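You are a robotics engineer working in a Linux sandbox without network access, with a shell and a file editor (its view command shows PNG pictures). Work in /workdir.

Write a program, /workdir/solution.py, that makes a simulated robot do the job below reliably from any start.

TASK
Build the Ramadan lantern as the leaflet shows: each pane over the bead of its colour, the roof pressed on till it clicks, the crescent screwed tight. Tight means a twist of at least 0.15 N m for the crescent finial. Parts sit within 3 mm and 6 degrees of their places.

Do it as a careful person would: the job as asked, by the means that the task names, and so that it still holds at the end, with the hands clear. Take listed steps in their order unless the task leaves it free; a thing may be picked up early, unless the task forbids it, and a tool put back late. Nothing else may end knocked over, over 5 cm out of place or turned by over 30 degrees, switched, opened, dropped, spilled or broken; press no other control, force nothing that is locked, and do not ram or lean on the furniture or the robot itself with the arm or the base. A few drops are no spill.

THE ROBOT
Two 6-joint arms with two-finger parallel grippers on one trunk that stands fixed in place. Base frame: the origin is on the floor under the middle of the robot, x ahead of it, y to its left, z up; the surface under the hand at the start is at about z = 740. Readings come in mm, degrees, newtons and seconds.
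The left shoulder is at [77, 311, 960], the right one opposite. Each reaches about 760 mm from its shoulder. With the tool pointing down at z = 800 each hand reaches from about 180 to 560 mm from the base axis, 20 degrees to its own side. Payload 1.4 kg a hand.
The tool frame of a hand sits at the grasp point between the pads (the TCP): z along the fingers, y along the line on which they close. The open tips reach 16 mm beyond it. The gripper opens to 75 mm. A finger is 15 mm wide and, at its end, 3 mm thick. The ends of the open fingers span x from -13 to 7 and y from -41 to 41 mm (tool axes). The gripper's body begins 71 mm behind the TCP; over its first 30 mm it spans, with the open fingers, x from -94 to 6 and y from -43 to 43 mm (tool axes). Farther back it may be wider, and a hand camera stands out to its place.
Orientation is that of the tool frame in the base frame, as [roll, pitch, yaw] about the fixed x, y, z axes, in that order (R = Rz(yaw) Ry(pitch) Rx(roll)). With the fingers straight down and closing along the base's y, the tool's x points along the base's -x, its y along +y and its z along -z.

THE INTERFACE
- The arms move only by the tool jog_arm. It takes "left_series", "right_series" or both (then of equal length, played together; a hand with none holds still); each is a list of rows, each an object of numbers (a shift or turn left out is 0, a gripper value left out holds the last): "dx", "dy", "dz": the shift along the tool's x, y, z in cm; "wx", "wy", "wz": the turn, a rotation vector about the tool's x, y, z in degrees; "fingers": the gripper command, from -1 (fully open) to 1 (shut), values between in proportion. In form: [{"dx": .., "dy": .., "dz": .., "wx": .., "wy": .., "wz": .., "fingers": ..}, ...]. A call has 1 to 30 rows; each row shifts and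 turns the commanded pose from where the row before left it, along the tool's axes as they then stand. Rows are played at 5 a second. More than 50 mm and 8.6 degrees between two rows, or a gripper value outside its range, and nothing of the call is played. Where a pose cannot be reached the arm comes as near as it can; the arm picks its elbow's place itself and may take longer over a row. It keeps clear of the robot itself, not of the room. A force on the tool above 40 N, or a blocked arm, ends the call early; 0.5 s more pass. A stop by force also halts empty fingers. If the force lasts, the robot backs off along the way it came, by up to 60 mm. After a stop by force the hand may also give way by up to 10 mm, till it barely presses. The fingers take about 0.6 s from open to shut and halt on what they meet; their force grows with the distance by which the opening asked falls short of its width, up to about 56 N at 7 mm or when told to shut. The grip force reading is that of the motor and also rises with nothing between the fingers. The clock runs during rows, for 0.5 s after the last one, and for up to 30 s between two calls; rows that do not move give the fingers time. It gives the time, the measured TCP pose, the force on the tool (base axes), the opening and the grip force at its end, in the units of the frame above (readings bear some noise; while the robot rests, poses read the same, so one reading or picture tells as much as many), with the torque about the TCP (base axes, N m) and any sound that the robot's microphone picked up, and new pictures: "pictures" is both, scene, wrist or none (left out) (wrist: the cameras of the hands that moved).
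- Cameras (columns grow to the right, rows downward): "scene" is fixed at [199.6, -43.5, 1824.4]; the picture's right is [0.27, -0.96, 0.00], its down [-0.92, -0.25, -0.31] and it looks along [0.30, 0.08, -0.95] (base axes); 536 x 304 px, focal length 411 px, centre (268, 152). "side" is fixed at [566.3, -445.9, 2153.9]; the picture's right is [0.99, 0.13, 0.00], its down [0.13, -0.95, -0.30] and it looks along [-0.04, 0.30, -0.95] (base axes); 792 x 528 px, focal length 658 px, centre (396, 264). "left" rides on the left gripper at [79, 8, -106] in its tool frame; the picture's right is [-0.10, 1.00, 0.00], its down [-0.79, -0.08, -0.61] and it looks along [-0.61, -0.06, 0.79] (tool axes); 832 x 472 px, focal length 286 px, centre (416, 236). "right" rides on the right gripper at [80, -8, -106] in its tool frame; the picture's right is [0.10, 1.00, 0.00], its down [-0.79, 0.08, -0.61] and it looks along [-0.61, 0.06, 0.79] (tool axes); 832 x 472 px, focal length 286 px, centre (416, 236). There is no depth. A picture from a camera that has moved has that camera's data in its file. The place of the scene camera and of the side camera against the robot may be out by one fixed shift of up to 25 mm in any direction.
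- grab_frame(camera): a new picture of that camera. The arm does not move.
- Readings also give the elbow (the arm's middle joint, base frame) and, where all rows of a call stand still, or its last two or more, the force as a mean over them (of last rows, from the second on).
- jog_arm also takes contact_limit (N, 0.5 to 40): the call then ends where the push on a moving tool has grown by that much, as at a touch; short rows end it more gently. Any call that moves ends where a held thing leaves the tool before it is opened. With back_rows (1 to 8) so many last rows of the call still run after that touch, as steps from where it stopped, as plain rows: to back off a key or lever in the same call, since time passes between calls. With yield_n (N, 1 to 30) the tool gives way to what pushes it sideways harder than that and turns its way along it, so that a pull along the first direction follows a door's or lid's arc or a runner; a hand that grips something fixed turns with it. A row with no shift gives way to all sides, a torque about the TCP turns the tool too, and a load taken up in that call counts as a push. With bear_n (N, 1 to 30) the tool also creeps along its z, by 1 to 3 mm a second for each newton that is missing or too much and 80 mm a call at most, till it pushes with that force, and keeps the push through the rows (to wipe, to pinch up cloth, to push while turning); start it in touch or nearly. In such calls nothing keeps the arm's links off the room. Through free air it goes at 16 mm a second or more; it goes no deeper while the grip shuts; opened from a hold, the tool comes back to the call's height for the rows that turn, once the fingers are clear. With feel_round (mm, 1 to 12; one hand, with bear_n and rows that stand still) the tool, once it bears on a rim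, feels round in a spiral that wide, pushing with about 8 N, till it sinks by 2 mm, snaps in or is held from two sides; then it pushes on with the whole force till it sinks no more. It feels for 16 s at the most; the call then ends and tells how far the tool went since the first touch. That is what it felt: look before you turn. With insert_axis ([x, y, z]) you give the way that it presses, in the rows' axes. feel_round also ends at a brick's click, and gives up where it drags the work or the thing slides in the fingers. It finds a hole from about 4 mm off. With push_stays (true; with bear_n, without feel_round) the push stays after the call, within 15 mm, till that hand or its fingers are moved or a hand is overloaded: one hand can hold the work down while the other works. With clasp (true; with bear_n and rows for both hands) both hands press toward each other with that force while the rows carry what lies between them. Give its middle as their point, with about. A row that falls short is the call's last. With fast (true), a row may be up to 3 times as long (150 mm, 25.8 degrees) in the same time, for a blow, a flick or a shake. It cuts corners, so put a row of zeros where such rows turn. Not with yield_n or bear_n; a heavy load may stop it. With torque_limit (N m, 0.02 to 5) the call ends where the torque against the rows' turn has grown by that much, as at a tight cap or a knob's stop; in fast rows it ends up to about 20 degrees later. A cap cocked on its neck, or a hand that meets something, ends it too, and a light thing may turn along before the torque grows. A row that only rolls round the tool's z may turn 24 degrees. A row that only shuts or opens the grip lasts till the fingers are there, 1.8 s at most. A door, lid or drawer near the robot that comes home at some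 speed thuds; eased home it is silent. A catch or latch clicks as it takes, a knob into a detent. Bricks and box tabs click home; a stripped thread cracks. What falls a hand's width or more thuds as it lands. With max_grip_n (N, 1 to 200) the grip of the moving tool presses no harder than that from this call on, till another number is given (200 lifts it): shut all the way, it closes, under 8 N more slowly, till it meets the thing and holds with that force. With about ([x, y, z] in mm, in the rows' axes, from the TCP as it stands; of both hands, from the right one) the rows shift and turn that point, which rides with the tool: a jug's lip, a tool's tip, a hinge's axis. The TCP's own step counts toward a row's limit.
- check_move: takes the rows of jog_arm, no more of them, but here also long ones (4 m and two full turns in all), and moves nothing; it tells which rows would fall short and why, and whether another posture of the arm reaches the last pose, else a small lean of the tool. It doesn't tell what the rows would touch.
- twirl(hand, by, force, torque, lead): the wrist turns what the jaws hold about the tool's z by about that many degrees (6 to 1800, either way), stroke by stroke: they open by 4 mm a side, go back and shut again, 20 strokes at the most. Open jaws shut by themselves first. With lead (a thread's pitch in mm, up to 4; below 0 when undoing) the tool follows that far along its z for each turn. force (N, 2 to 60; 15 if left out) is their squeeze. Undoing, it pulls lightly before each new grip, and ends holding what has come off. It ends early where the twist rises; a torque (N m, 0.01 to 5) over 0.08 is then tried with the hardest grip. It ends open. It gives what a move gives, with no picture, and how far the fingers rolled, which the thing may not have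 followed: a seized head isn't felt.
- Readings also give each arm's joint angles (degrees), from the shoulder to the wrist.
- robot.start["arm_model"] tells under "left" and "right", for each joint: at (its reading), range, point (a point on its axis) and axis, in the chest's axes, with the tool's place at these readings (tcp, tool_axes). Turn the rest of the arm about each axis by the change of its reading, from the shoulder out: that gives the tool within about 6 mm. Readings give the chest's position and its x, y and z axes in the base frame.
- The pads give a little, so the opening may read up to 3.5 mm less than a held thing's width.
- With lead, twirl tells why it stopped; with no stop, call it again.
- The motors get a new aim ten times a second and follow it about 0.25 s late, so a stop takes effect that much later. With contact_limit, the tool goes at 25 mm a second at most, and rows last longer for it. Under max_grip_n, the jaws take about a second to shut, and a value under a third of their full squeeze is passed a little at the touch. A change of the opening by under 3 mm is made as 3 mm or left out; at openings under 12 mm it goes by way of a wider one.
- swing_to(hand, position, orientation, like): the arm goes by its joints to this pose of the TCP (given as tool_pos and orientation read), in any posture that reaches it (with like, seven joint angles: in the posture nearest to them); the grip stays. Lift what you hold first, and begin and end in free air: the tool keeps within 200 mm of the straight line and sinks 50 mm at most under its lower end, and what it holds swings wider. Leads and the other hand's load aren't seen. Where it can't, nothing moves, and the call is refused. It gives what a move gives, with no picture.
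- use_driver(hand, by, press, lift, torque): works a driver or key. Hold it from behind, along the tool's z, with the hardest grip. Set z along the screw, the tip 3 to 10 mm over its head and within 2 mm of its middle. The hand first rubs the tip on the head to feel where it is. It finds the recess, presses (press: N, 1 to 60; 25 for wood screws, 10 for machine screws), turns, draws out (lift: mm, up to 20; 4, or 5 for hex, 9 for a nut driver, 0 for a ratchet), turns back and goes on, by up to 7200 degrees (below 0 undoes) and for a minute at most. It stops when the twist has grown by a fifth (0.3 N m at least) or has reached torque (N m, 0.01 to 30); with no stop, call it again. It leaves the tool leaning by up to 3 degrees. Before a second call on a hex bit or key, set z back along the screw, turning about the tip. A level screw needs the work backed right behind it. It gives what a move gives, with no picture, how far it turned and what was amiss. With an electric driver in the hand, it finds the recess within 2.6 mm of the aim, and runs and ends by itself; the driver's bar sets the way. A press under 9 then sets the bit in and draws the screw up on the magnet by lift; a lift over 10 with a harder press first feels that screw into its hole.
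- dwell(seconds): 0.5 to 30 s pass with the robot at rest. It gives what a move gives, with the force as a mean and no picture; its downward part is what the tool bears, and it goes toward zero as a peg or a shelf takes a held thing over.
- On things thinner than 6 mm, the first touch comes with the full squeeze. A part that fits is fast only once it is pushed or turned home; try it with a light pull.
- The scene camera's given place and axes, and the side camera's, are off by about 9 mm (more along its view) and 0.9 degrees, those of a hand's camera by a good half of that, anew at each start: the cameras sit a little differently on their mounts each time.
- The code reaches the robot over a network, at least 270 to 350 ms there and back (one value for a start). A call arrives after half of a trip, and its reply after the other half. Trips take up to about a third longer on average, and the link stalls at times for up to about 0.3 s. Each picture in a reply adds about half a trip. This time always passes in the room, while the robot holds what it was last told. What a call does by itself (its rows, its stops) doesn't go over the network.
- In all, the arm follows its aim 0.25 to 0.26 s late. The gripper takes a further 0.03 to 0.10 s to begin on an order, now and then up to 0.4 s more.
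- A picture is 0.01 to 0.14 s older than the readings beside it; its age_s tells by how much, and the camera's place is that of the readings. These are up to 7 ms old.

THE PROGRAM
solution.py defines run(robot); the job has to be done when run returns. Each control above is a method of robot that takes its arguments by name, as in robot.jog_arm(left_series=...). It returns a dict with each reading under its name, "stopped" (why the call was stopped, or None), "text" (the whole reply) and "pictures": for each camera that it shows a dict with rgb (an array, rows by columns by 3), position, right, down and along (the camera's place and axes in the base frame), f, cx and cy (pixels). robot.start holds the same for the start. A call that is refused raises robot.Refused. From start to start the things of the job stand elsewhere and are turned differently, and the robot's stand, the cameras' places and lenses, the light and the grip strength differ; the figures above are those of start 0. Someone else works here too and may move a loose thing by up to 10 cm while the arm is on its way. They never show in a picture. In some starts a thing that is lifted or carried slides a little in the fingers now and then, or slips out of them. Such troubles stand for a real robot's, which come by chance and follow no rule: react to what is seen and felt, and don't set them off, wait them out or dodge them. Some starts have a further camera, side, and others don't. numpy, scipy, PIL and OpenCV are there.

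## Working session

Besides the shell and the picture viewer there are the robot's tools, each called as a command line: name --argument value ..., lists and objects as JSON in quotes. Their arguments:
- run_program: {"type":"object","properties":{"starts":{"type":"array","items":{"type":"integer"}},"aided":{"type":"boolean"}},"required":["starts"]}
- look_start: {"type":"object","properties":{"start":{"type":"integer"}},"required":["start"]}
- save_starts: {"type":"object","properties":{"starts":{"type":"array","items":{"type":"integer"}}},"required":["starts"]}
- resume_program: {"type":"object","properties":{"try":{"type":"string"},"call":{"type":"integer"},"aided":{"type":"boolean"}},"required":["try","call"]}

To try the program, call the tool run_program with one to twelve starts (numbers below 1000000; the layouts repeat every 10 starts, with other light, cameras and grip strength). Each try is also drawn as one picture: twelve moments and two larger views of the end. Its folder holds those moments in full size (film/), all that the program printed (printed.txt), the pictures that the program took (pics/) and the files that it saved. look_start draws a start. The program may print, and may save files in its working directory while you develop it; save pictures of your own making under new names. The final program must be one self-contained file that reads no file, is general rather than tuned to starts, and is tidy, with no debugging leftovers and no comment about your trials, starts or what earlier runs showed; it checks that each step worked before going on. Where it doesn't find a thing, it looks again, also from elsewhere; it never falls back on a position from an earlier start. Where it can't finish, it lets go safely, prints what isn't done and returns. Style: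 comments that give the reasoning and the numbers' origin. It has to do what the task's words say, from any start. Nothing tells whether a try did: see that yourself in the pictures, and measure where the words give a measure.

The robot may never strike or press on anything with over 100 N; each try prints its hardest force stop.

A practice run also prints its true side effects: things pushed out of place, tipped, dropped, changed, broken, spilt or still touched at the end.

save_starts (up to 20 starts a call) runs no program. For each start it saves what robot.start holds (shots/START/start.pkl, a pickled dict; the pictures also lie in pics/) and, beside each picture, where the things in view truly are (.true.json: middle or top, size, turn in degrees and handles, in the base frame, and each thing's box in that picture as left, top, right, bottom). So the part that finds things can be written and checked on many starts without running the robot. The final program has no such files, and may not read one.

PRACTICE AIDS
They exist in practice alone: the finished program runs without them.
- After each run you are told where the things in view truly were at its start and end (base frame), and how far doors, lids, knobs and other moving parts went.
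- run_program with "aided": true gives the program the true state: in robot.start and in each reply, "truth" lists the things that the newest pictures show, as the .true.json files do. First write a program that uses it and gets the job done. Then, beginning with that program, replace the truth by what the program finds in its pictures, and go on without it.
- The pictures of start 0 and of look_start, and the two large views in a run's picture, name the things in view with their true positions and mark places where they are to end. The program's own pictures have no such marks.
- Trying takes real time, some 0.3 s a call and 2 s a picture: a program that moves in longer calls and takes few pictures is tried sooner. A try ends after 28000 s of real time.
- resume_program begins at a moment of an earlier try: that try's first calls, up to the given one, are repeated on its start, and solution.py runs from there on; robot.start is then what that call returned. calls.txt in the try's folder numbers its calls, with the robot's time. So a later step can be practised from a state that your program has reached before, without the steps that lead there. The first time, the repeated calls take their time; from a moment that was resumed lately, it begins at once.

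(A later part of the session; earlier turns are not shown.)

run_program --starts '[130,131,133,134,136,137,138,139]' --aided true

```text
start 130: the program ran to its end; ended at 156 s after 61 calls; force stops 0; side effects: ln candle is still touched; picture: runs/028_start130/film.png
truly, at the start (base frame, mm): lantern frame middle [550.0, 26.0, 804.0], turned -114.0 degrees; tall wax candle middle [460.0, 317.0, 795.0], turned -82.0 degrees; red pane middle [524.0, 326.0, 803.0], turned -82.0 degrees; green pane middle [513.0, 402.0, 803.0], turned -82.0 degrees; blue pane middle [535.0, 251.0, 803.0], turned -82.0 degrees; red pane middle [585.0, 412.0, 803.0], turned -82.0 degrees; green pane middle [607.0, 262.0, 803.0], turned -82.0 degrees; blue pane middle [596.0, 337.0, 803.0], turned -82.0 degrees; copper dome middle [562.0, -397.0, 773.0], turned 117.0 degrees; lantern roof middle [512.0, -251.0, 808.0], turned -111.0 degrees; crescent finial middle [427.0, -448.0, 749.0], turned 22.0 degrees; roof board middle [493.0, -281.0, 746.0], turned -77.0 degrees; pane board middle [529.0, 327.0, 756.0], turned -82.0 degrees
truly, at the end (base frame, mm): lantern frame middle [309.0, 19.0, 804.0], turned -140.0 degrees; tall wax candle middle [358.0, 358.0, 929.0], turned -107.0 degrees; red pane middle [524.0, 326.0, 803.0], turned -82.0 degrees; green pane middle [513.0, 402.0, 803.0], turned -82.0 degrees; blue pane middle [535.0, 251.0, 803.0], turned -82.0 degrees; red pane middle [585.0, 412.0, 803.0], turned -82.0 degrees; green pane middle [607.0, 262.0, 803.0], turned -82.0 degrees; blue pane middle [596.0, 337.0, 803.0], turned -82.0 degrees; copper dome middle [562.0, -397.0, 773.0], turned 117.0 degrees; lantern roof middle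 [512.0, -251.0, 808.0], turned -111.0 degrees; crescent finial middle [427.0, -448.0, 749.0], turned 22.0 degrees; pane board middle [529.0, 327.0, 756.0], turned -82.0 degrees; roof board middle [493.0, -281.0, 746.0], turned -77.0 degrees
    try: return m1(job,part,seats)
                ~~^^^^^^^^^^^^^^^^
  File "solution.py", line 1777, in mount
    save_state(job,'%d'%n[0],seats=seats,part=part.shape.name); n[0]+=1; t=time.time(); c=time.process_time(); log('=====',part.shape.name); r=m0(job,part,seats); log('took',time.time()-t,time.process                                                                                                                                               ~~^^^^^^^^^^^^^^^^
  File "solution.py", line 1540, in mount
    self.lay_aside(seats[-1])
    ~~~~~~~~~~~~~~^^^^^^^^^^^
  File "solution.py", line 1339, in lay_aside
    lays = [lay] * (lay[2, 2] < 0.4) + [shift(0, 0, TABLE)] * (not part.fence)
           ~~~~~~^~~~~~~~~~~~~~~~~~~
TypeError: can't multiply sequence by non-int of type 'numpy.bool'

start 131: the program ran to its end; ended at 162 s after 56 calls; force stops 0; side effects: ln candle is still touched; picture: runs/028_start131/film.png
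truly, at the start (base frame, mm): lantern frame middle [557.0, 27.0, 804.0], turned 81.0 degrees; tall wax candle middle [405.0, 374.0, 795.0], turned -91.0 degrees; red pane middle [470.0, 373.0, 803.0], turned -91.0 degrees; green pane middle [471.0, 449.0, 803.0], turned -91.0 degrees; blue pane middle [469.0, 297.0, 803.0], turned -91.0 degrees; red pane middle [544.0, 448.0, 803.0], turned -91.0 degrees; green pane middle [542.0, 296.0, 803.0], turned -91.0 degrees; blue pane middle [543.0, 372.0, 803.0], turned -91.0 degrees; copper dome middle [504.0, -382.0, 768.0], turned 42.0 degrees; lantern roof middle [492.0, -185.0, 808.0], turned -87.0 degrees; crescent finial middle [432.0, -379.0, 756.0], turned 8.0 degrees; roof board middle [495.0, -237.0, 746.0], turned -87.0 degrees; pane board middle [475.0, 373.0, 756.0], turned -91.0 degrees
truly, at the end (base frame, mm): lantern frame middle [295.0, 1.0, 804.0], turned 96.0 degrees; tall wax candle middle [345.0, 353.0, 945.0], turned -97.0 degrees; red pane middle [470.0, 373.0, 803.0], turned -91.0 degrees; green pane middle [471.0, 449.0, 803.0], turned -91.0 degrees; blue pane middle [469.0, 297.0, 803.0], turned -91.0 degrees; red pane middle [544.0, 448.0, 803.0], turned -91.0 degrees; green pane middle [542.0, 296.0, 803.0], turned -91.0 degrees; blue pane middle [543.0, 372.0, 803.0], turned -91.0 degrees; copper dome middle [504.0, -382.0, 768.0], turned 42.0 degrees; lantern roof middle [492.0, -185.0, 808.0], turned -87.0 degrees; crescent finial middle [432.0, -379.0, 756.0], turned 8.0 degrees; pane board middle [475.0, 373.0, 756.0], turned -91.0 degrees; roof board middle [495.0, -237.0, 746.0], turned -87.0 degrees
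    try: return m1(job,part,seats)
                ~~^^^^^^^^^^^^^^^^
  File "solution.py", line 1777, in mount
    save_state(job,'%d'%n[0],seats=seats,part=part.shape.name); n[0]+=1; t=time.time(); c=time.process_time(); log('=====',part.shape.name); r=m0(job,part,seats); log('took',time.time()-t,time.process                                                                                                                                               ~~^^^^^^^^^^^^^^^^
  File "solution.py", line 1540, in mount
    self.lay_aside(seats[-1])
    ~~~~~~~~~~~~~~^^^^^^^^^^^
  File "solution.py", line 1339, in lay_aside
    lays = [lay] * (lay[2, 2] < 0.4) + [shift(0, 0, TABLE)] * (not part.fence)
           ~~~~~~^~~~~~~~~~~~~~~~~~~
TypeError: can't multiply sequence by non-int of type 'numpy.bool'

start 133: the program ran to its end; ended at 146 s after 55 calls; force stops 0; side effects: ln candle is still touched; picture: runs/028_start133/film.png
truly, at the start (base frame, mm): lantern frame middle [564.0, -31.0, 804.0], turned -11.0 degrees; tall wax candle middle [406.0, 275.0, 795.0], turned -80.0 degrees; red pane middle [470.0, 286.0, 803.0], turned -80.0 degrees; green pane middle [457.0, 361.0, 803.0], turned -80.0 degrees; blue pane middle [483.0, 212.0, 803.0], turned -80.0 degrees; red pane middle [529.0, 374.0, 803.0], turned -80.0 degrees; green pane middle [555.0, 224.0, 803.0], turned -80.0 degrees; blue pane middle [542.0, 299.0, 803.0], turned -80.0 degrees; copper dome middle [515.0, -321.0, 773.0], turned -173.0 degrees; lantern roof middle [401.0, -477.0, 803.0], turned -64.0 degrees; crescent finial middle [378.0, -323.0, 753.0], turned 56.0 degrees; roof board middle [485.0, -346.0, 746.0], turned -84.0 degrees; pane board middle [475.0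, 287.0, 756.0], turned -80.0 degrees
truly, at the end (base frame, mm): lantern frame middle [317.0, 8.0, 804.0], turned -22.0 degrees; tall wax candle middle [352.0, 363.0, 949.0], turned -110.0 degrees; red pane middle [470.0, 287.0, 803.0], turned -80.0 degrees; green pane middle [457.0, 361.0, 803.0], turned -80.0 degrees; blue pane middle [483.0, 212.0, 803.0], turned -80.0 degrees; red pane middle [529.0, 374.0, 803.0], turned -80.0 degrees; green pane middle [555.0, 224.0, 803.0], turned -80.0 degrees; blue pane middle [542.0, 299.0, 803.0], turned -80.0 degrees; copper dome middle [515.0, -321.0, 773.0], turned -173.0 degrees; lantern roof middle [401.0, -477.0, 803.0], turned -64.0 degrees; crescent finial middle [378.0, -323.0, 753.0], turned 56.0 degrees; pane board middle [475.0, 287.0, 756.0], turned -80.0 degrees; roof board middle [485.0, -346.0, 746.0], turned -84.0 degrees
    try: return m1(job,part,seats)
                ~~^^^^^^^^^^^^^^^^
  File "solution.py", line 1777, in mount
    save_state(job,'%d'%n[0],seats=seats,part=part.shape.name); n[0]+=1; t=time.time(); c=time.process_time(); log('=====',part.shape.name); r=m0(job,part,seats); log('took',time.time()-t,time.process                                                                                                                                               ~~^^^^^^^^^^^^^^^^
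  File "solution.py", line 1540, in mount
    self.lay_aside(seats[-1])
    ~~~~~~~~~~~~~~^^^^^^^^^^^
  File "solution.py", line 1339, in lay_aside
    lays = [lay] * (lay[2, 2] < 0.4) + [shift(0, 0, TABLE)] * (not part.fence)
           ~~~~~~^~~~~~~~~~~~~~~~~~~
TypeError: can't multiply sequence by non-int of type 'numpy.bool'

start 134: the program ran to its end; ended at 1155 s after 405 calls; force stops 0; side effects: ln pane2 is still touched; picture: runs/028_start134/film.png
truly, at the start (base frame, mm): lantern frame middle [516.0, -16.0, 804.0], turned 88.0 degrees; tall wax candle middle [412.0, 324.0, 795.0], turned -85.0 degrees; red pane middle [477.0, 330.0, 803.0], turned -85.0 degrees; green pane middle [470.0, 406.0, 803.0], turned -85.0 degrees; blue pane middle [483.0, 254.0, 803.0], turned -85.0 degrees; red pane middle [543.0, 412.0, 803.0], turned -85.0 degrees; green pane middle [556.0, 261.0, 803.0], turned -85.0 degrees; blue pane middle [549.0, 336.0, 803.0], turned -85.0 degrees; copper dome middle [518.0, -421.0, 773.0], turned -132.0 degrees; lantern roof middle [396.0, -270.0, 808.0], turned -59.0 degrees; crescent finial middle [384.0, -438.0, 749.0], turned -109.0 degrees; roof board middle [485.0, -300.0, 746.0], turned -90.0 degrees; pane board middle [482.0, 331.0, 756.0], turned -85.0 degrees
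truly, at the end (base frame, mm): lantern frame middle [318.0, 8.0, 804.0], turned 99.0 degrees; tall wax candle middle [465.0, 335.0, 795.0], turned -85.0 degrees; red pane middle [267.0, 0.0, 815.0], turned -81.0 degrees; green pane middle [470.0, 209.0, 750.0], turned -86.0 degrees; blue pane middle [273.0, 374.0, 954.0], turned -106.0 degrees; red pane middle [369.0, 17.0, 815.0], turned -81.0 degrees; green pane middle [336.0, 57.0, 815.0], turned 159.0 degrees; blue pane middle [286.0, 49.0, 815.0], turned -140.0 degrees; copper dome middle [518.0, -421.0, 773.0], turned -132.0 degrees; lantern roof middle [396.0, -270.0, 808.0], turned -59.0 degrees; crescent finial middle [384.0, -438.0, 749.0], turned -109.0 degrees; pane board middle [536.0, 340.0, 756.0], turned -86.0 degrees; roof board middle [485.0, -300.0, 746.0], turned -90.0 degrees
    try: return m1(job,part,seats)
                ~~^^^^^^^^^^^^^^^^
  File "solution.py", line 1777, in mount
    save_state(job,'%d'%n[0],seats=seats,part=part.shape.name); n[0]+=1; t=time.time(); c=time.process_time(); log('=====',part.shape.name); r=m0(job,part,seats); log('took',time.time()-t,time.process                                                                                                                                               ~~^^^^^^^^^^^^^^^^
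  File "solution.py", line 1540, in mount
    self.lay_aside(seats[-1])
    ~~~~~~~~~~~~~~^^^^^^^^^^^
  File "solution.py", line 1339, in lay_aside
    lays = [lay] * (lay[2, 2] < 0.4) + [shift(0, 0, TABLE)] * (not part.fence)
           ~~~~~~^~~~~~~~~~~~~~~~~~~
TypeError: can't multiply sequence by non-int of type 'numpy.bool'

start 136: the program ran to its end; ended at 156 s after 58 calls; force stops 1, the hardest at 40 N; side effects: ln candle is still touched; picture: runs/028_start136/film.png
truly, at the start (base frame, mm): lantern frame middle [557.0, 13.0, 804.0], turned -72.0 degrees; tall wax candle middle [408.0, 305.0, 795.0], turned -94.0 degrees; red pane middle [473.0, 300.0, 803.0], turned -94.0 degrees; green pane middle [479.0, 376.0, 803.0], turned -94.0 degrees; blue pane middle [467.0, 224.0, 803.0], turned -94.0 degrees; red pane middle [552.0, 370.0, 803.0], turned -94.0 degrees; green pane middle [540.0, 218.0, 803.0], turned -94.0 degrees; blue pane middle [546.0, 294.0, 803.0], turned -94.0 degrees; copper dome middle [530.0, -418.0, 773.0], turned -118.0 degrees; lantern roof middle [393.0, -300.0, 807.0], turned -121.0 degrees; crescent finial middle [415.0, -485.0, 753.0], turned -129.0 degrees; roof board middle [489.0, -359.0, 746.0], turned -97.0 degrees; pane board middle [478.0, 299.0, 756.0], turned -94.0 degrees
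truly, at the end (base frame, mm): lantern frame middle [310.0, 12.0, 804.0], turned -80.0 degrees; tall wax candle middle [349.0, 361.0, 944.0], turned -103.0 degrees; red pane middle [475.0, 300.0, 803.0], turned -94.0 degrees; green pane middle [479.0, 376.0, 803.0], turned -94.0 degrees; blue pane middle [469.0, 224.0, 803.0], turned -94.0 degrees; red pane middle [552.0, 370.0, 803.0], turned -94.0 degrees; green pane middle [540.0, 219.0, 803.0], turned -94.0 degrees; blue pane middle [546.0, 294.0, 803.0], turned -94.0 degrees; copper dome middle [530.0, -418.0, 773.0], turned -118.0 degrees; lantern roof middle [393.0, -300.0, 807.0], turned -121.0 degrees; crescent finial middle [415.0, -485.0, 753.0], turned -129.0 degrees; pane board middle [478.0, 300.0, 756.0], turned -94.0 degrees; roof board middle [489.0, -359.0, 746.0], turned -97.0 degrees
    try: return m1(job,part,seats)
                ~~^^^^^^^^^^^^^^^^
  File "solution.py", line 1777, in mount
    save_state(job,'%d'%n[0],seats=seats,part=part.shape.name); n[0]+=1; t=time.time(); c=time.process_time(); log('=====',part.shape.name); r=m0(job,part,seats); log('took',time.time()-t,time.process                                                                                                                                               ~~^^^^^^^^^^^^^^^^
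  File "solution.py", line 1540, in mount
    self.lay_aside(seats[-1])
    ~~~~~~~~~~~~~~^^^^^^^^^^^
  File "solution.py", line 1339, in lay_aside
    lays = [lay] * (lay[2, 2] < 0.4) + [shift(0, 0, TABLE)] * (not part.fence)
           ~~~~~~^~~~~~~~~~~~~~~~~~~
TypeError: can't multiply sequence by non-int of type 'numpy.bool'

start 137: the program ran to its end; ended at 146 s after 54 calls; force stops 0; side effects: ln candle is still touched; picture: runs/028_start137/film.png
truly, at the start (base frame, mm): lantern frame middle [420.0, -155.0, 804.0], turned 116.0 degrees; tall wax candle middle [412.0, 203.0, 795.0], turned -86.0 degrees; red pane middle [477.0, 208.0, 803.0], turned -86.0 degrees; green pane middle [472.0, 284.0, 803.0], turned -86.0 degrees; blue pane middle [483.0, 132.0, 803.0], turned -86.0 degrees; red pane middle [545.0, 289.0, 803.0], turned -86.0 degrees; green pane middle [555.0, 137.0, 803.0], turned -86.0 degrees; blue pane middle [550.0, 213.0, 803.0], turned -86.0 degrees; copper dome middle [504.0, -575.0, 773.0], turned 171.0 degrees; lantern roof middle [505.0, -422.0, 808.0], turned -101.0 degrees; crescent finial middle [410.0, -515.0, 761.0], turned -166.0 degrees; pane board middle [482.0, 208.0, 756.0], turned -86.0 degrees; roof board middle [496.0, -473.0, 746.0], turned -101.0 degrees
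truly, at the end (base frame, mm): lantern frame middle [303.0, 6.0, 804.0], turned 100.0 degrees; tall wax candle middle [342.0, 363.0, 951.0], turned -100.0 degrees; red pane middle [477.0, 208.0, 803.0], turned -86.0 degrees; green pane middle [472.0, 284.0, 803.0], turned -86.0 degrees; blue pane middle [483.0, 132.0, 803.0], turned -86.0 degrees; red pane middle [545.0, 289.0, 803.0], turned -86.0 degrees; green pane middle [555.0, 137.0, 803.0], turned -86.0 degrees; blue pane middle [550.0, 213.0, 803.0], turned -86.0 degrees; copper dome middle [504.0, -575.0, 773.0], turned 171.0 degrees; lantern roof middle [505.0, -422.0, 808.0], turned -101.0 degrees; crescent finial middle [410.0, -515.0, 761.0], turned -166.0 degrees; pane board middle [482.0, 208.0, 756.0], turned -86.0 degrees; roof board middle [496.0, -473.0, 746.0], turned -101.0 degrees
    try: return m1(job,part,seats)
                ~~^^^^^^^^^^^^^^^^
  File "solution.py", line 1777, in mount
    save_state(job,'%d'%n[0],seats=seats,part=part.shape.name); n[0]+=1; t=time.time(); c=time.process_time(); log('=====',part.shape.name); r=m0(job,part,seats); log('took',time.time()-t,time.process                                                                                                                                               ~~^^^^^^^^^^^^^^^^
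  File "solution.py", line 1540, in mount
    self.lay_aside(seats[-1])
    ~~~~~~~~~~~~~~^^^^^^^^^^^
  File "solution.py", line 1339, in lay_aside
    lays = [lay] * (lay[2, 2] < 0.4) + [shift(0, 0, TABLE)] * (not part.fence)
           ~~~~~~^~~~~~~~~~~~~~~~~~~
TypeError: can't multiply sequence by non-int of type 'numpy.bool'

start 138: the program ran to its end; ended at 448 s after 179 calls; force stops 4, the hardest at 40 N; side effects: ln pane0 is still touched; picture: runs/028_start138/film.png
truly, at the start (base frame, mm): lantern frame middle [464.0, -145.0, 804.0], turned 147.0 degrees; tall wax candle middle [406.0, 188.0, 795.0], turned -85.0 degrees; red pane middle [471.0, 194.0, 803.0], turned -85.0 degrees; green pane middle [464.0, 269.0, 803.0], turned -85.0 degrees; blue pane middle [478.0, 118.0, 803.0], turned -85.0 degrees; red pane middle [537.0, 276.0, 803.0], turned -85.0 degrees; green pane middle [550.0, 124.0, 803.0], turned -85.0 degrees; blue pane middle [544.0, 200.0, 803.0], turned -85.0 degrees; copper dome middle [549.0, -572.0, 773.0], turned 25.0 degrees; lantern roof middle [436.0, -395.0, 808.0], turned 145.0 degrees; crescent finial middle [576.0, -412.0, 753.0], turned -105.0 degrees; pane board middle [476.0, 194.0, 756.0], turned -85.0 degrees; roof board middle [482.0, -452.0, 746.0], turned -95.0 degrees
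truly, at the end (base frame, mm): lantern frame middle [277.0, 9.0, 804.0], turned 170.0 degrees; tall wax candle middle [277.0, 9.0, 807.0], turned -82.0 degrees; red pane middle [251.0, 382.0, 928.0], turned 76.0 degrees; green pane middle [464.0, 269.0, 803.0], turned -85.0 degrees; blue pane middle [477.0, 118.0, 803.0], turned -85.0 degrees; red pane middle [537.0, 276.0, 803.0], turned -85.0 degrees; green pane middle [550.0, 124.0, 803.0], turned -85.0 degrees; blue pane middle [543.0, 200.0, 803.0], turned -85.0 degrees; copper dome middle [549.0, -572.0, 773.0], turned 25.0 degrees; lantern roof middle [436.0, -395.0, 808.0], turned 145.0 degrees; crescent finial middle [576.0, -412.0, 753.0], turned -105.0 degrees; pane board middle [476.0, 194.0, 756.0], turned -85.0 degrees; roof board middle [482.0, -452.0, 746.0], turned -95.0 degrees
    self.mount(part, seats)
    ~~~~~~~~~~^^^^^^^^^^^^^
  File "solution.py", line 1808, in mount
    log('LOST',part.shape.name,e); job.clear_away();
                                   ~~~~~~~~~~~~~~^^
  File "solution.py", line 1660, in clear_away
    self.lay_aside(shift(0, 0, FLOOR))
    ~~~~~~~~~~~~~~^^^^^^^^^^^^^^^^^^^^
  File "solution.py", line 1339, in lay_aside
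    lays = [lay] * (lay[2, 2] < 0.4) + [shift(0, 0, TABLE)] * (not part.fence)
           ~~~~~~^~~~~~~~~~~~~~~~~~~
TypeError: can't multiply sequence by non-int of type 'numpy.bool'

start 139: the program ran to its end; ended at 188 s after 67 calls; force stops 2, the hardest at 40 N; side effects: ln candle is still touched; picture: runs/028_start139/film.png
truly, at the start (base frame, mm): lantern frame middle [527.0, -68.0, 804.0], turned 47.0 degrees; tall wax candle middle [411.0, 290.0, 795.0], turned -81.0 degrees; red pane middle [476.0, 300.0, 803.0], turned -81.0 degrees; green pane middle [464.0, 375.0, 803.0], turned -81.0 degrees; blue pane middle [488.0, 225.0, 803.0], turned -81.0 degrees; red pane middle [536.0, 387.0, 803.0], turned -81.0 degrees; green pane middle [560.0, 237.0, 803.0], turned -81.0 degrees; blue pane middle [548.0, 312.0, 803.0], turned -81.0 degrees; copper dome middle [508.0, -488.0, 768.0], turned 89.0 degrees; lantern roof middle [517.0, -289.0, 808.0], turned -174.0 degrees; crescent finial middle [408.0, -404.0, 757.0], turned -56.0 degrees; roof board middle [501.0, -339.0, 746.0], turned -94.0 degrees; pane board middle [481.0, 301.0, 756.0], turned -81.0 degrees
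truly, at the end (base frame, mm): lantern frame middle [315.0, 6.0, 804.0], turned 41.0 degrees; tall wax candle middle [282.0, 378.0, 927.0], turned -92.0 degrees; red pane middle [476.0, 300.0, 803.0], turned -81.0 degrees; green pane middle [464.0, 375.0, 803.0], turned -81.0 degrees; blue pane middle [488.0, 225.0, 803.0], turned -81.0 degrees; red pane middle [536.0, 387.0, 803.0], turned -81.0 degrees; green pane middle [560.0, 237.0, 803.0], turned -81.0 degrees; blue pane middle [548.0, 312.0, 803.0], turned -81.0 degrees; copper dome middle [508.0, -488.0, 768.0], turned 89.0 degrees; lantern roof middle [517.0, -289.0, 808.0], turned -174.0 degrees; crescent finial middle [408.0, -404.0, 757.0], turned -56.0 degrees; pane board middle [481.0, 301.0, 756.0], turned -81.0 degrees; roof board middle [501.0, -339.0, 746.0], turned -94.0 degrees
    try: return m1(job,part,seats)
                ~~^^^^^^^^^^^^^^^^
  File "solution.py", line 1777, in mount
    save_state(job,'%d'%n[0],seats=seats,part=part.shape.name); n[0]+=1; t=time.time(); c=time.process_time(); log('=====',part.shape.name); r=m0(job,part,seats); log('took',time.time()-t,time.process                                                                                                                                               ~~^^^^^^^^^^^^^^^^
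  File "solution.py", line 1540, in mount
    self.lay_aside(seats[-1])
    ~~~~~~~~~~~~~~^^^^^^^^^^^
  File "solution.py", line 1339, in lay_aside
    lays = [lay] * (lay[2, 2] < 0.4) + [shift(0, 0, TABLE)] * (not part.fence)
           ~~~~~~^~~~~~~~~~~~~~~~~~~
TypeError: can't multiply sequence by non-int of type 'numpy.bool'
```

```bash
cd /workdir/dev; wc -l src/*.py; cat src/a_geometry.py src/b_shapes.py
```

```text
  114 src/a_geometry.py
  241 src/b_shapes.py
  209 src/c_vision.py
  318 src/d_arm.py
  791 src/e_job.py
 1673 total
"""Builds the Ramadan lantern in the leaflet's order: candle, panes, roof, dome, crescent.

The arms are soft and their readings are some degrees off, while the fits are a millimetre or two.
So every part is measured by fitting its edges to a wrist picture, both where it lies and again in
the fingers, and is then moved against the lantern as that same picture shows it.

Lengths are in mm, angles in degrees, forces in N. A pose is a 4 x 4 matrix in the base frame.
"""
import contextlib
import copy
import itertools
import math
from collections import namedtuple
from dataclasses import dataclass

import cv2
import numpy as np
from scipy.optimize import least_squares
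from scipy.spatial import ConvexHull

TABLE = 740.0  # the top's height, from the task
UP, ZERO = np.array([0.0, 0.0, 1.0]), np.zeros(3)


class Failed(Exception):
    """A try did not work; another one may."""


class Lost(Exception):
    """A step cannot be done."""


# ---------------------------------------------------------------- geometry

def norm(v):
    return float(np.linalg.norm(v))


def unit(v):
    return np.asarray(v, float) / norm(v)


def clamp(cosine):
    return min(1.0, max(-1.0, cosine))


def shift(*p):
    T = np.eye(4)
    T[:len(p), 3] = p
    return T


def turn(*rotation_vector):
    T = np.eye(4)
    T[:3, :3] = cv2.Rodrigues(np.radians(np.array(rotation_vector, float)))[0]
    return T


def rx(a):
    return turn(a, 0, 0)


def ry(a):
    return turn(0, a, 0)


def rz(a):
    return turn(0, 0, a)


def axes(x, y, z, origin):
    T = np.eye(4)
    T[:3] = np.transpose([x, y, z, origin])
    return T


def inverse(T):
    return axes(*T[:3, :3], -T[:3, :3].T @ T[:3, 3])


def apply(T, points):
    return np.asarray(points, float) @ T[:3, :3].T + T[:3, 3]


def step(x):
    """The pose for a shift and a rotation vector; the inverse of amounts()."""
    return shift(*x[:3]) @ turn(*x[3:])


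def amounts(T):
    return np.r_[T[:3, 3], np.degrees(cv2.Rodrigues(T[:3, :3].copy())[0].ravel())]


def heading(v):
    return math.degrees(math.atan2(v[1], v[0]))


def angle(a, b):
    return math.degrees(math.acos(clamp(unit(a) @ unit(b))))


def wrap(a, period=360):
    return (a + period / 2) % period - period / 2


def swing(a, b):
    """The least turn that takes direction a to direction b."""
    across = np.cross(a, b)
    return turn(*across * angle(a, b) / max(norm(across), 1e-9))


def about(point, T):
    """The turn T made about a point."""
    return shift(*point) @ T @ shift(*-np.asarray(point))


# ---------------------------------------------------------------- shapes

GLASS = ('red', 'green', 'blue')  # in the leaflet's order
PAINTS = (*GLASS, 'brass', 'copper', 'wax')


class Shape:
    """A rigid thing: points along its edges, spots of known colour, and the convex solids that can hide them."""

    def __init__(self, name, height):
        self.name = name
        self.middle = np.array([0, 0, height / 2])
        self.marks = np.zeros((0, 5, 3))
        self.limbs = np.zeros((0, 7))  # radius, height, slope and tone of a turned surface
        self.spots = np.zeros((0, 4))  # a point on the surface and its place in PAINTS
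        self.solids = []

    def mark(self, point, direction, facing=(ZERO, ZERO), tone=ZERO):
        """An edge point. It shows only from the side of both facing normals.

        tone, where it is known, is how the colour changes across the edge toward its right-hand side.
        """
        self.marks = np.r_[self.marks, [[point, unit(direction), tone, *facing]]]

    def line(self, a, b, count, T=np.eye(4)):
        a, b = apply(T, [a, b])
        for f in (np.arange(count) + 0.5) / count:
            self.mark(a + f * (b - a), b - a)

    def circle(self, radius, z, count, T=np.eye(4)):
        for a in np.arange(count) * 360 / count:
            self.mark(apply(T @ rz(a), [radius, 0, z]), (T @ rz(a))[:3, 1])

    def plate_edge(self, point, outward, half, tone=ZERO):
        """A point on the outline of a plate in the x-z plane: its near corner, or the far one where the wall shows."""
        for face in (np.array([0, 1.0, 0]), np.array([0, -1.0, 0])):
            for wall in (1, -1):
                self.mark(point - wall * half * face, np.cross(outward, face), (face, wall * outward), tone)

    def paint(self, name, points, around=1):
        """Spots of one colour, repeated so many times round the axis."""
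        for a in np.arange(around) * 360 / around:
            self.spots = np.r_[self.spots, np.c_[apply(rz(a), points), [PAINTS.index(name)] * len(points)]]

    def solid(self, corners, T=np.eye(4)):
        planes = ConvexHull(apply(T, corners)).equations
        self.solids.append(planes[np.unique(planes.round(3), axis=0, return_index=True)[1]])

    def box(self, xs, ys, zs):
        self.solid([(x, y, z) for x in xs for y in ys for z in zs])

    def turned(self, profile, count, tone=ZERO):
        """A convex body of revolution from (radius, height) pairs; its outline depends on the eye."""
        for a, b in zip(np.array(profile, float), np.array(profile[1:], float)):
            along = [[*(a + f * (b - a)), *unit(b - a), *tone] for f in (np.arange(count) + 0.5) / count]
            self.limbs = np.r_[self.limbs, along]
        self.solid([apply(rz(a), [r, 0, z]) for a in range(0, 360, 20) for r, z in profile])

    def joined(self, other, T, edges):
        """This shape with another one fixed to it at T; a turned surface has to stand on the axis."""
        s = copy.copy(self)
        s.solids = self.solids + [planes @ inverse(T) for planes in other.solids]
        s.spots = np.r_[self.spots, np.c_[apply(T, other.spots[:, :3]), other.spots[:, 3]]]
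        if edges:
            marks = other.marks.copy()
            marks[:, 0], marks[:, [1, 3, 4]] = apply(T, marks[:, 0]), marks[:, [1, 3, 4]] @ T[:3, :3].T
            s.marks, s.limbs = np.r_[s.marks, marks], np.r_[s.limbs, other.limbs + [0, T[2, 3], 0, 0, 0, 0, 0]]
        return s

    def gaps(self, points):
        """About how far each point lies outside the solids."""
        return np.min([(points @ planes[:, :3].T + planes[:, 3]).max(1) for planes in self.solids], axis=0)

    def edges(self, eye):
        """Point, direction and tone of each edge point that faces an eye given in the thing's own axes."""
        facing = np.einsum('nkj,nj->nk', self.marks[:, 3:], eye - self.marks[:, 0]).min(1) >= 0
        found = [self.marks[facing, :3]]
        r, z, dr, dz = self.limbs.T[:4]
        grazing = (r + dr / dz * (eye[2] - z)) / max(norm(eye[:2]), 1e-6)
        r, z, dr, dz, tone, grazing = (v[abs(grazing) < 1] for v in (r, z, dr, dz, self.limbs[:, 4:], grazing))
        for side in (1, -1):
            a = math.atan2(eye[1], eye[0]) + side * np.arccos(grazing)
            c, s = np.cos(a), np.sin(a)
            found.append(np.c_[r * c, r * s, z, dr * c, dr * s, dz, -side * tone].reshape(-1, 3, 3))
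        return np.concatenate(found)

    def hides(self, eye, points, grow):
        """Which points lie behind the solids, these being grown by so much."""
        hidden = np.zeros(len(points), bool)
        for planes in self.solids:
            rate = (points - eye) @ planes[:, :3].T + 1e-9
            cross = (grow - planes[:, :3] @ eye - planes[:, 3]) / rate
            enter = np.where(rate < 0, cross, 0).max(1)
            hidden |= enter < np.minimum(np.where(rate > 0, cross, 1).min(1), 1)
        return hidden


# All sizes below were measured on the parts. Each part's origin is the middle of its underside.
# The six faces of the frame and of the roof look along y, turned by multiples of 60 degrees.
HEX = math.tan(math.pi / 6)  # half a side for each mm of apothem
FLOOR, POST_TOP, PANE_APOTHEM = 24.0, 128.0, 52.0
PANE_HEIGHT, CANDLE_HEIGHT, DOME_HEIGHT = 102.0, 86.0, 42.0
ROOF_STEP, STUD_TIP = 61.3, 112.0
# Heights in the lantern. The crescent's nut drops 8 onto the stud and is then screwed down by 6.
ROOF_SEAT, DOME_SEAT, FINIAL_START, FINIAL_SEAT, NUT_GRIP = 120.0, 176.0, 224.0, 218.0, 237.0
# Changes of colour in View.tones (brightness, redness, yellowness): onto brass, onto wax, and from brass onto glass.
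BRASS_TONE, WAX_TONE = unit([0, 0.25, 1]), unit([1, 0, -0.5])
GLASS_TONES = {'red': unit([0, 1, -0.3]), 'green': unit([0, -1, -0.2]), 'blue': unit([0, -0.1, -1])}


def frame_shape():
    s = Shape('frame', POST_TOP)
    s.solid([apply(rz(60 * k), [a * HEX, a, z]) for k in range(6) for a, z in ((75, 0), (75, 6), (60, FLOOR))])
    for k in range(6):
        face = rz(60 * k)
        for a, z, count in ((75, 0, 14), (75, 6, 14), (60, FLOOR, 10)):
            s.line([-a * HEX, a, z], [a * HEX, a, z], count, face)
        s.line([75 * HEX, 75, 6], [60 * HEX, 60, FLOOR], 4, face)
        s.line([57 * HEX, 57, FLOOR], [57 * HEX, 57, POST_TOP], 14, face)
        for side in (1, -1):
            # A post holds a pane between two lips, whose tops slope inward to lead it in.
            for back, groove in ((57, 54.5), (47, 49.5)):
                lip = ((back, FLOOR), (back, POST_TOP), (0.8 * back + 0.2 * groove, POST_TOP),
                       (groove, POST_TOP - 6), (groove, FLOOR))
                s.solid([(side * x, a, z) for a, z in lip for x in (21, a * HEX)], face)
                s.line([side * 21, back, FLOOR], [side * 21, back, POST_TOP], 14, face)
                s.line([side * 21, back, POST_TOP], [side * back * HEX, back, POST_TOP], 4, face)
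            s.solid([(side * x, a, z) for a in (49.5, 54.5) for x, z in
                     ((26.5, FLOOR), (26.5, POST_TOP - 6), (a * HEX, FLOOR), (a * HEX, POST_TOP))], face)
    s.turned([(14.3, FLOOR), (14.3, 46)], 4)
    for radius, z in ((14.3, FLOOR), (14.3, 46), (12.4, 46)):
        s.circle(radius, z, 16)
    s.paint('brass', [(-22, 68, 15), (22, 68, 15), (0, 32, FLOOR), (25, 57, 60), (-25, 57, 100)], 6)
    return s


def bead(colour):
    """The bead on the frame's slope under the first face."""
    s = Shape(colour + ' bead', 0)
    s.paint(colour, [(x, 74 + y, 19 - y) for x in (-2, 2) for y in (-1.5, 1.5)])
    return s


def roof_shape():
    s = Shape('roof', STUD_TIP)
    s.solid([apply(rz(60 * k), [a * HEX, a, z]) for k in range(6) for a, z in ((61, 0), (61, 10.7), (23.2, 38.7))])
    for k in range(6):
        face = rz(60 * k)
        for z in (0, 10.7):
            s.line([-61 * HEX, 61, z], [61 * HEX, 61, z], 16, face)
        s.line([61 * HEX, 61, 0], [61 * HEX, 61, 10.7], 2, face)
        s.line([61 * HEX, 61, 10.7], [23.2 * HEX, 23.2, 38.7], 12, face)
        for a, z, row in ((50.7, 18.5, (-14, 0, 14)), (41.8, 25.1, (-7, 7)), (33.8, 31.1, (0,))):
            for x in row:
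                s.circle(1.7, 0, 4, face @ shift(x, a, z) @ rx(-36.5))
    for radius, low, high in ((23.1, 38.7, 56), (19, 56, ROOF_STEP)):
        s.turned([(radius, low), (radius, high)], 4)
        s.circle(radius, high, 24)
    s.turned([(2.4, ROOF_STEP), (2.4, STUD_TIP - 1)], 14)
    s.paint('brass', [(-22, 56, 15), (22, 56, 15), (0, 28, 36), (0, 23.1, 48)], 6)
    return s


def dome_shape():
    s = Shape('dome', DOME_HEIGHT)
    s.turned([(23.8, 0), (26.9, 5), (27.7, 13), (28, 20.4), (24.2, 28), (17.6, 35), (8.8, DOME_HEIGHT)], 4)
    for radius, z, count in ((23.8, 0, 36), (28, 20.4, 40), (3.5, DOME_HEIGHT, 14)):
        s.circle(radius, z, count)
    s.paint('copper', [(27.7, 0, 12), (24.2, 0, 28), (14, 0, 38)], 10)
    return s


def finial_shape():
    s = Shape('finial', 54)
    s.turned([(12.2, 0), (12.2, 15)], 8)
    s.turned([(12.2, 15), (6.7, 20)], 3)
    s.turned([(6.7, 20), (2.9, 25)], 3)
    s.circle(12.2, 0, 28)
    s.circle(12.2, 15, 28)
    # The crescent is a plate in the x-z plane, bounded by an outer and an inner arc.
    for radius, z, reach, outward in ((16, 39.6, 130, 1), (12.15, 44.3, 100, -1)):
        for a in np.radians(np.linspace(-reach, reach, 22)):
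            ray = np.array([math.sin(a), 0, -math.cos(a)])
            s.plate_edge(radius * ray + z * UP, outward * ray, 1.6)
    s.paint('brass', [(12.2, 0, 4), (12.2, 0, 11), (8, 0, 19)], 6)
    s.paint('brass', [(0, 0, 28), (6, 0, 29), (11, 0, 33)], 2)
    return s


def pane_shape(colour, hidden=0.0):
    """A pane in its brass rim, 4 wide and 4 thick; hidden is how much of its foot a rack covers."""
    s = Shape(colour + ' pane', PANE_HEIGHT)
    borders = [(np.array([x, 0, z]), unit([x, 0, 0])) for x in (-26, 26) for z in np.linspace(hidden + 6, 96, 18)]
    for z, outward in ((PANE_HEIGHT, UP), (0, -UP))[:1 if hidden else 2]:
        borders += [(np.array([x, 0, z]), outward) for x in np.linspace(-20, 20, 14)]
    for point, outward in borders:
        s.plate_edge(point, outward, 2, BRASS_TONE)
        for face in (np.array([0, 1.0, 0]), np.array([0, -1.0, 0])):
            for wall, depth in ((1, 2.0), (-1, 1.2)):  # the glass ends at the rim's corner, or at the foot of its wall
                s.mark(point - 3.9 * outward + depth * face, np.cross(outward, face), (face, wall * outward), GLASS_TONES[colour])
    s.box((-26, 26), (-1.2, 1.2), (0, PANE_HEIGHT))
    s.paint(colour, [(x, 1.7, z) for x in (-17, 0, 17) for z in np.linspace(hidden + 10, 93, 5)], 2)
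    return s


def candle_shape(hidden=0.0):
    s = Shape('candle', CANDLE_HEIGHT)
    s.turned([(10, hidden), (10, CANDLE_HEIGHT - 2)], 24, WAX_TONE)
    s.circle(10, CANDLE_HEIGHT - 2, 28)
    s.paint('wax', [(10, 0, z) for z in np.linspace(hidden + 8, 78, 5)], 6)
    if not hidden:
        s.circle(10, 0, 24)
    return s


def wick_shape():
    s = Shape('wick', CANDLE_HEIGHT)
    s.turned([(0.8, CANDLE_HEIGHT + 1), (0.8, CANDLE_HEIGHT + 6)], 12)
    s.solids = candle_shape().solids
    return s


def hand_shape(width):
    """The fingers' outlines as the hand's own camera sees them, and what of the hand blocks its view."""
    s = Shape('hand', 0)
    outline = ((-37.3, 0, -30), (-7.6, 0, 14.2), (5.6, 0, 15), (5.6, 2.7, 15), (8.1, 5.9, -14.8), (9.8, 18.7, -50))
    for side in (1, -1):
        finger = np.diag([1.0, side, 1, 1]) @ shift(0, width / 2)
        for a, b, count in zip(outline, outline[1:], (14, 4, 2, 10, 12)):
            s.line(a, b, count, finger)
        s.solid([*outline, (-7.6, 2.7, 14.2), (-64, 0, -70), (11, 0, -70), (11, 22, -70)], finger)
    s.box((-94, 12), (-60, 60), (-170, -64))
    return s


FRAME, ROOF, DOME, FINIAL = frame_shape(), roof_shape(), dome_shape(), finial_shape()
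CANDLE, HELD_UP_CANDLE, WICK = candle_shape(), candle_shape(20), wick_shape()
PANES = {colour: pane_shape(colour) for colour in GLASS}
RACKED_PANES = {colour: pane_shape(colour, 20) for colour in GLASS}
```

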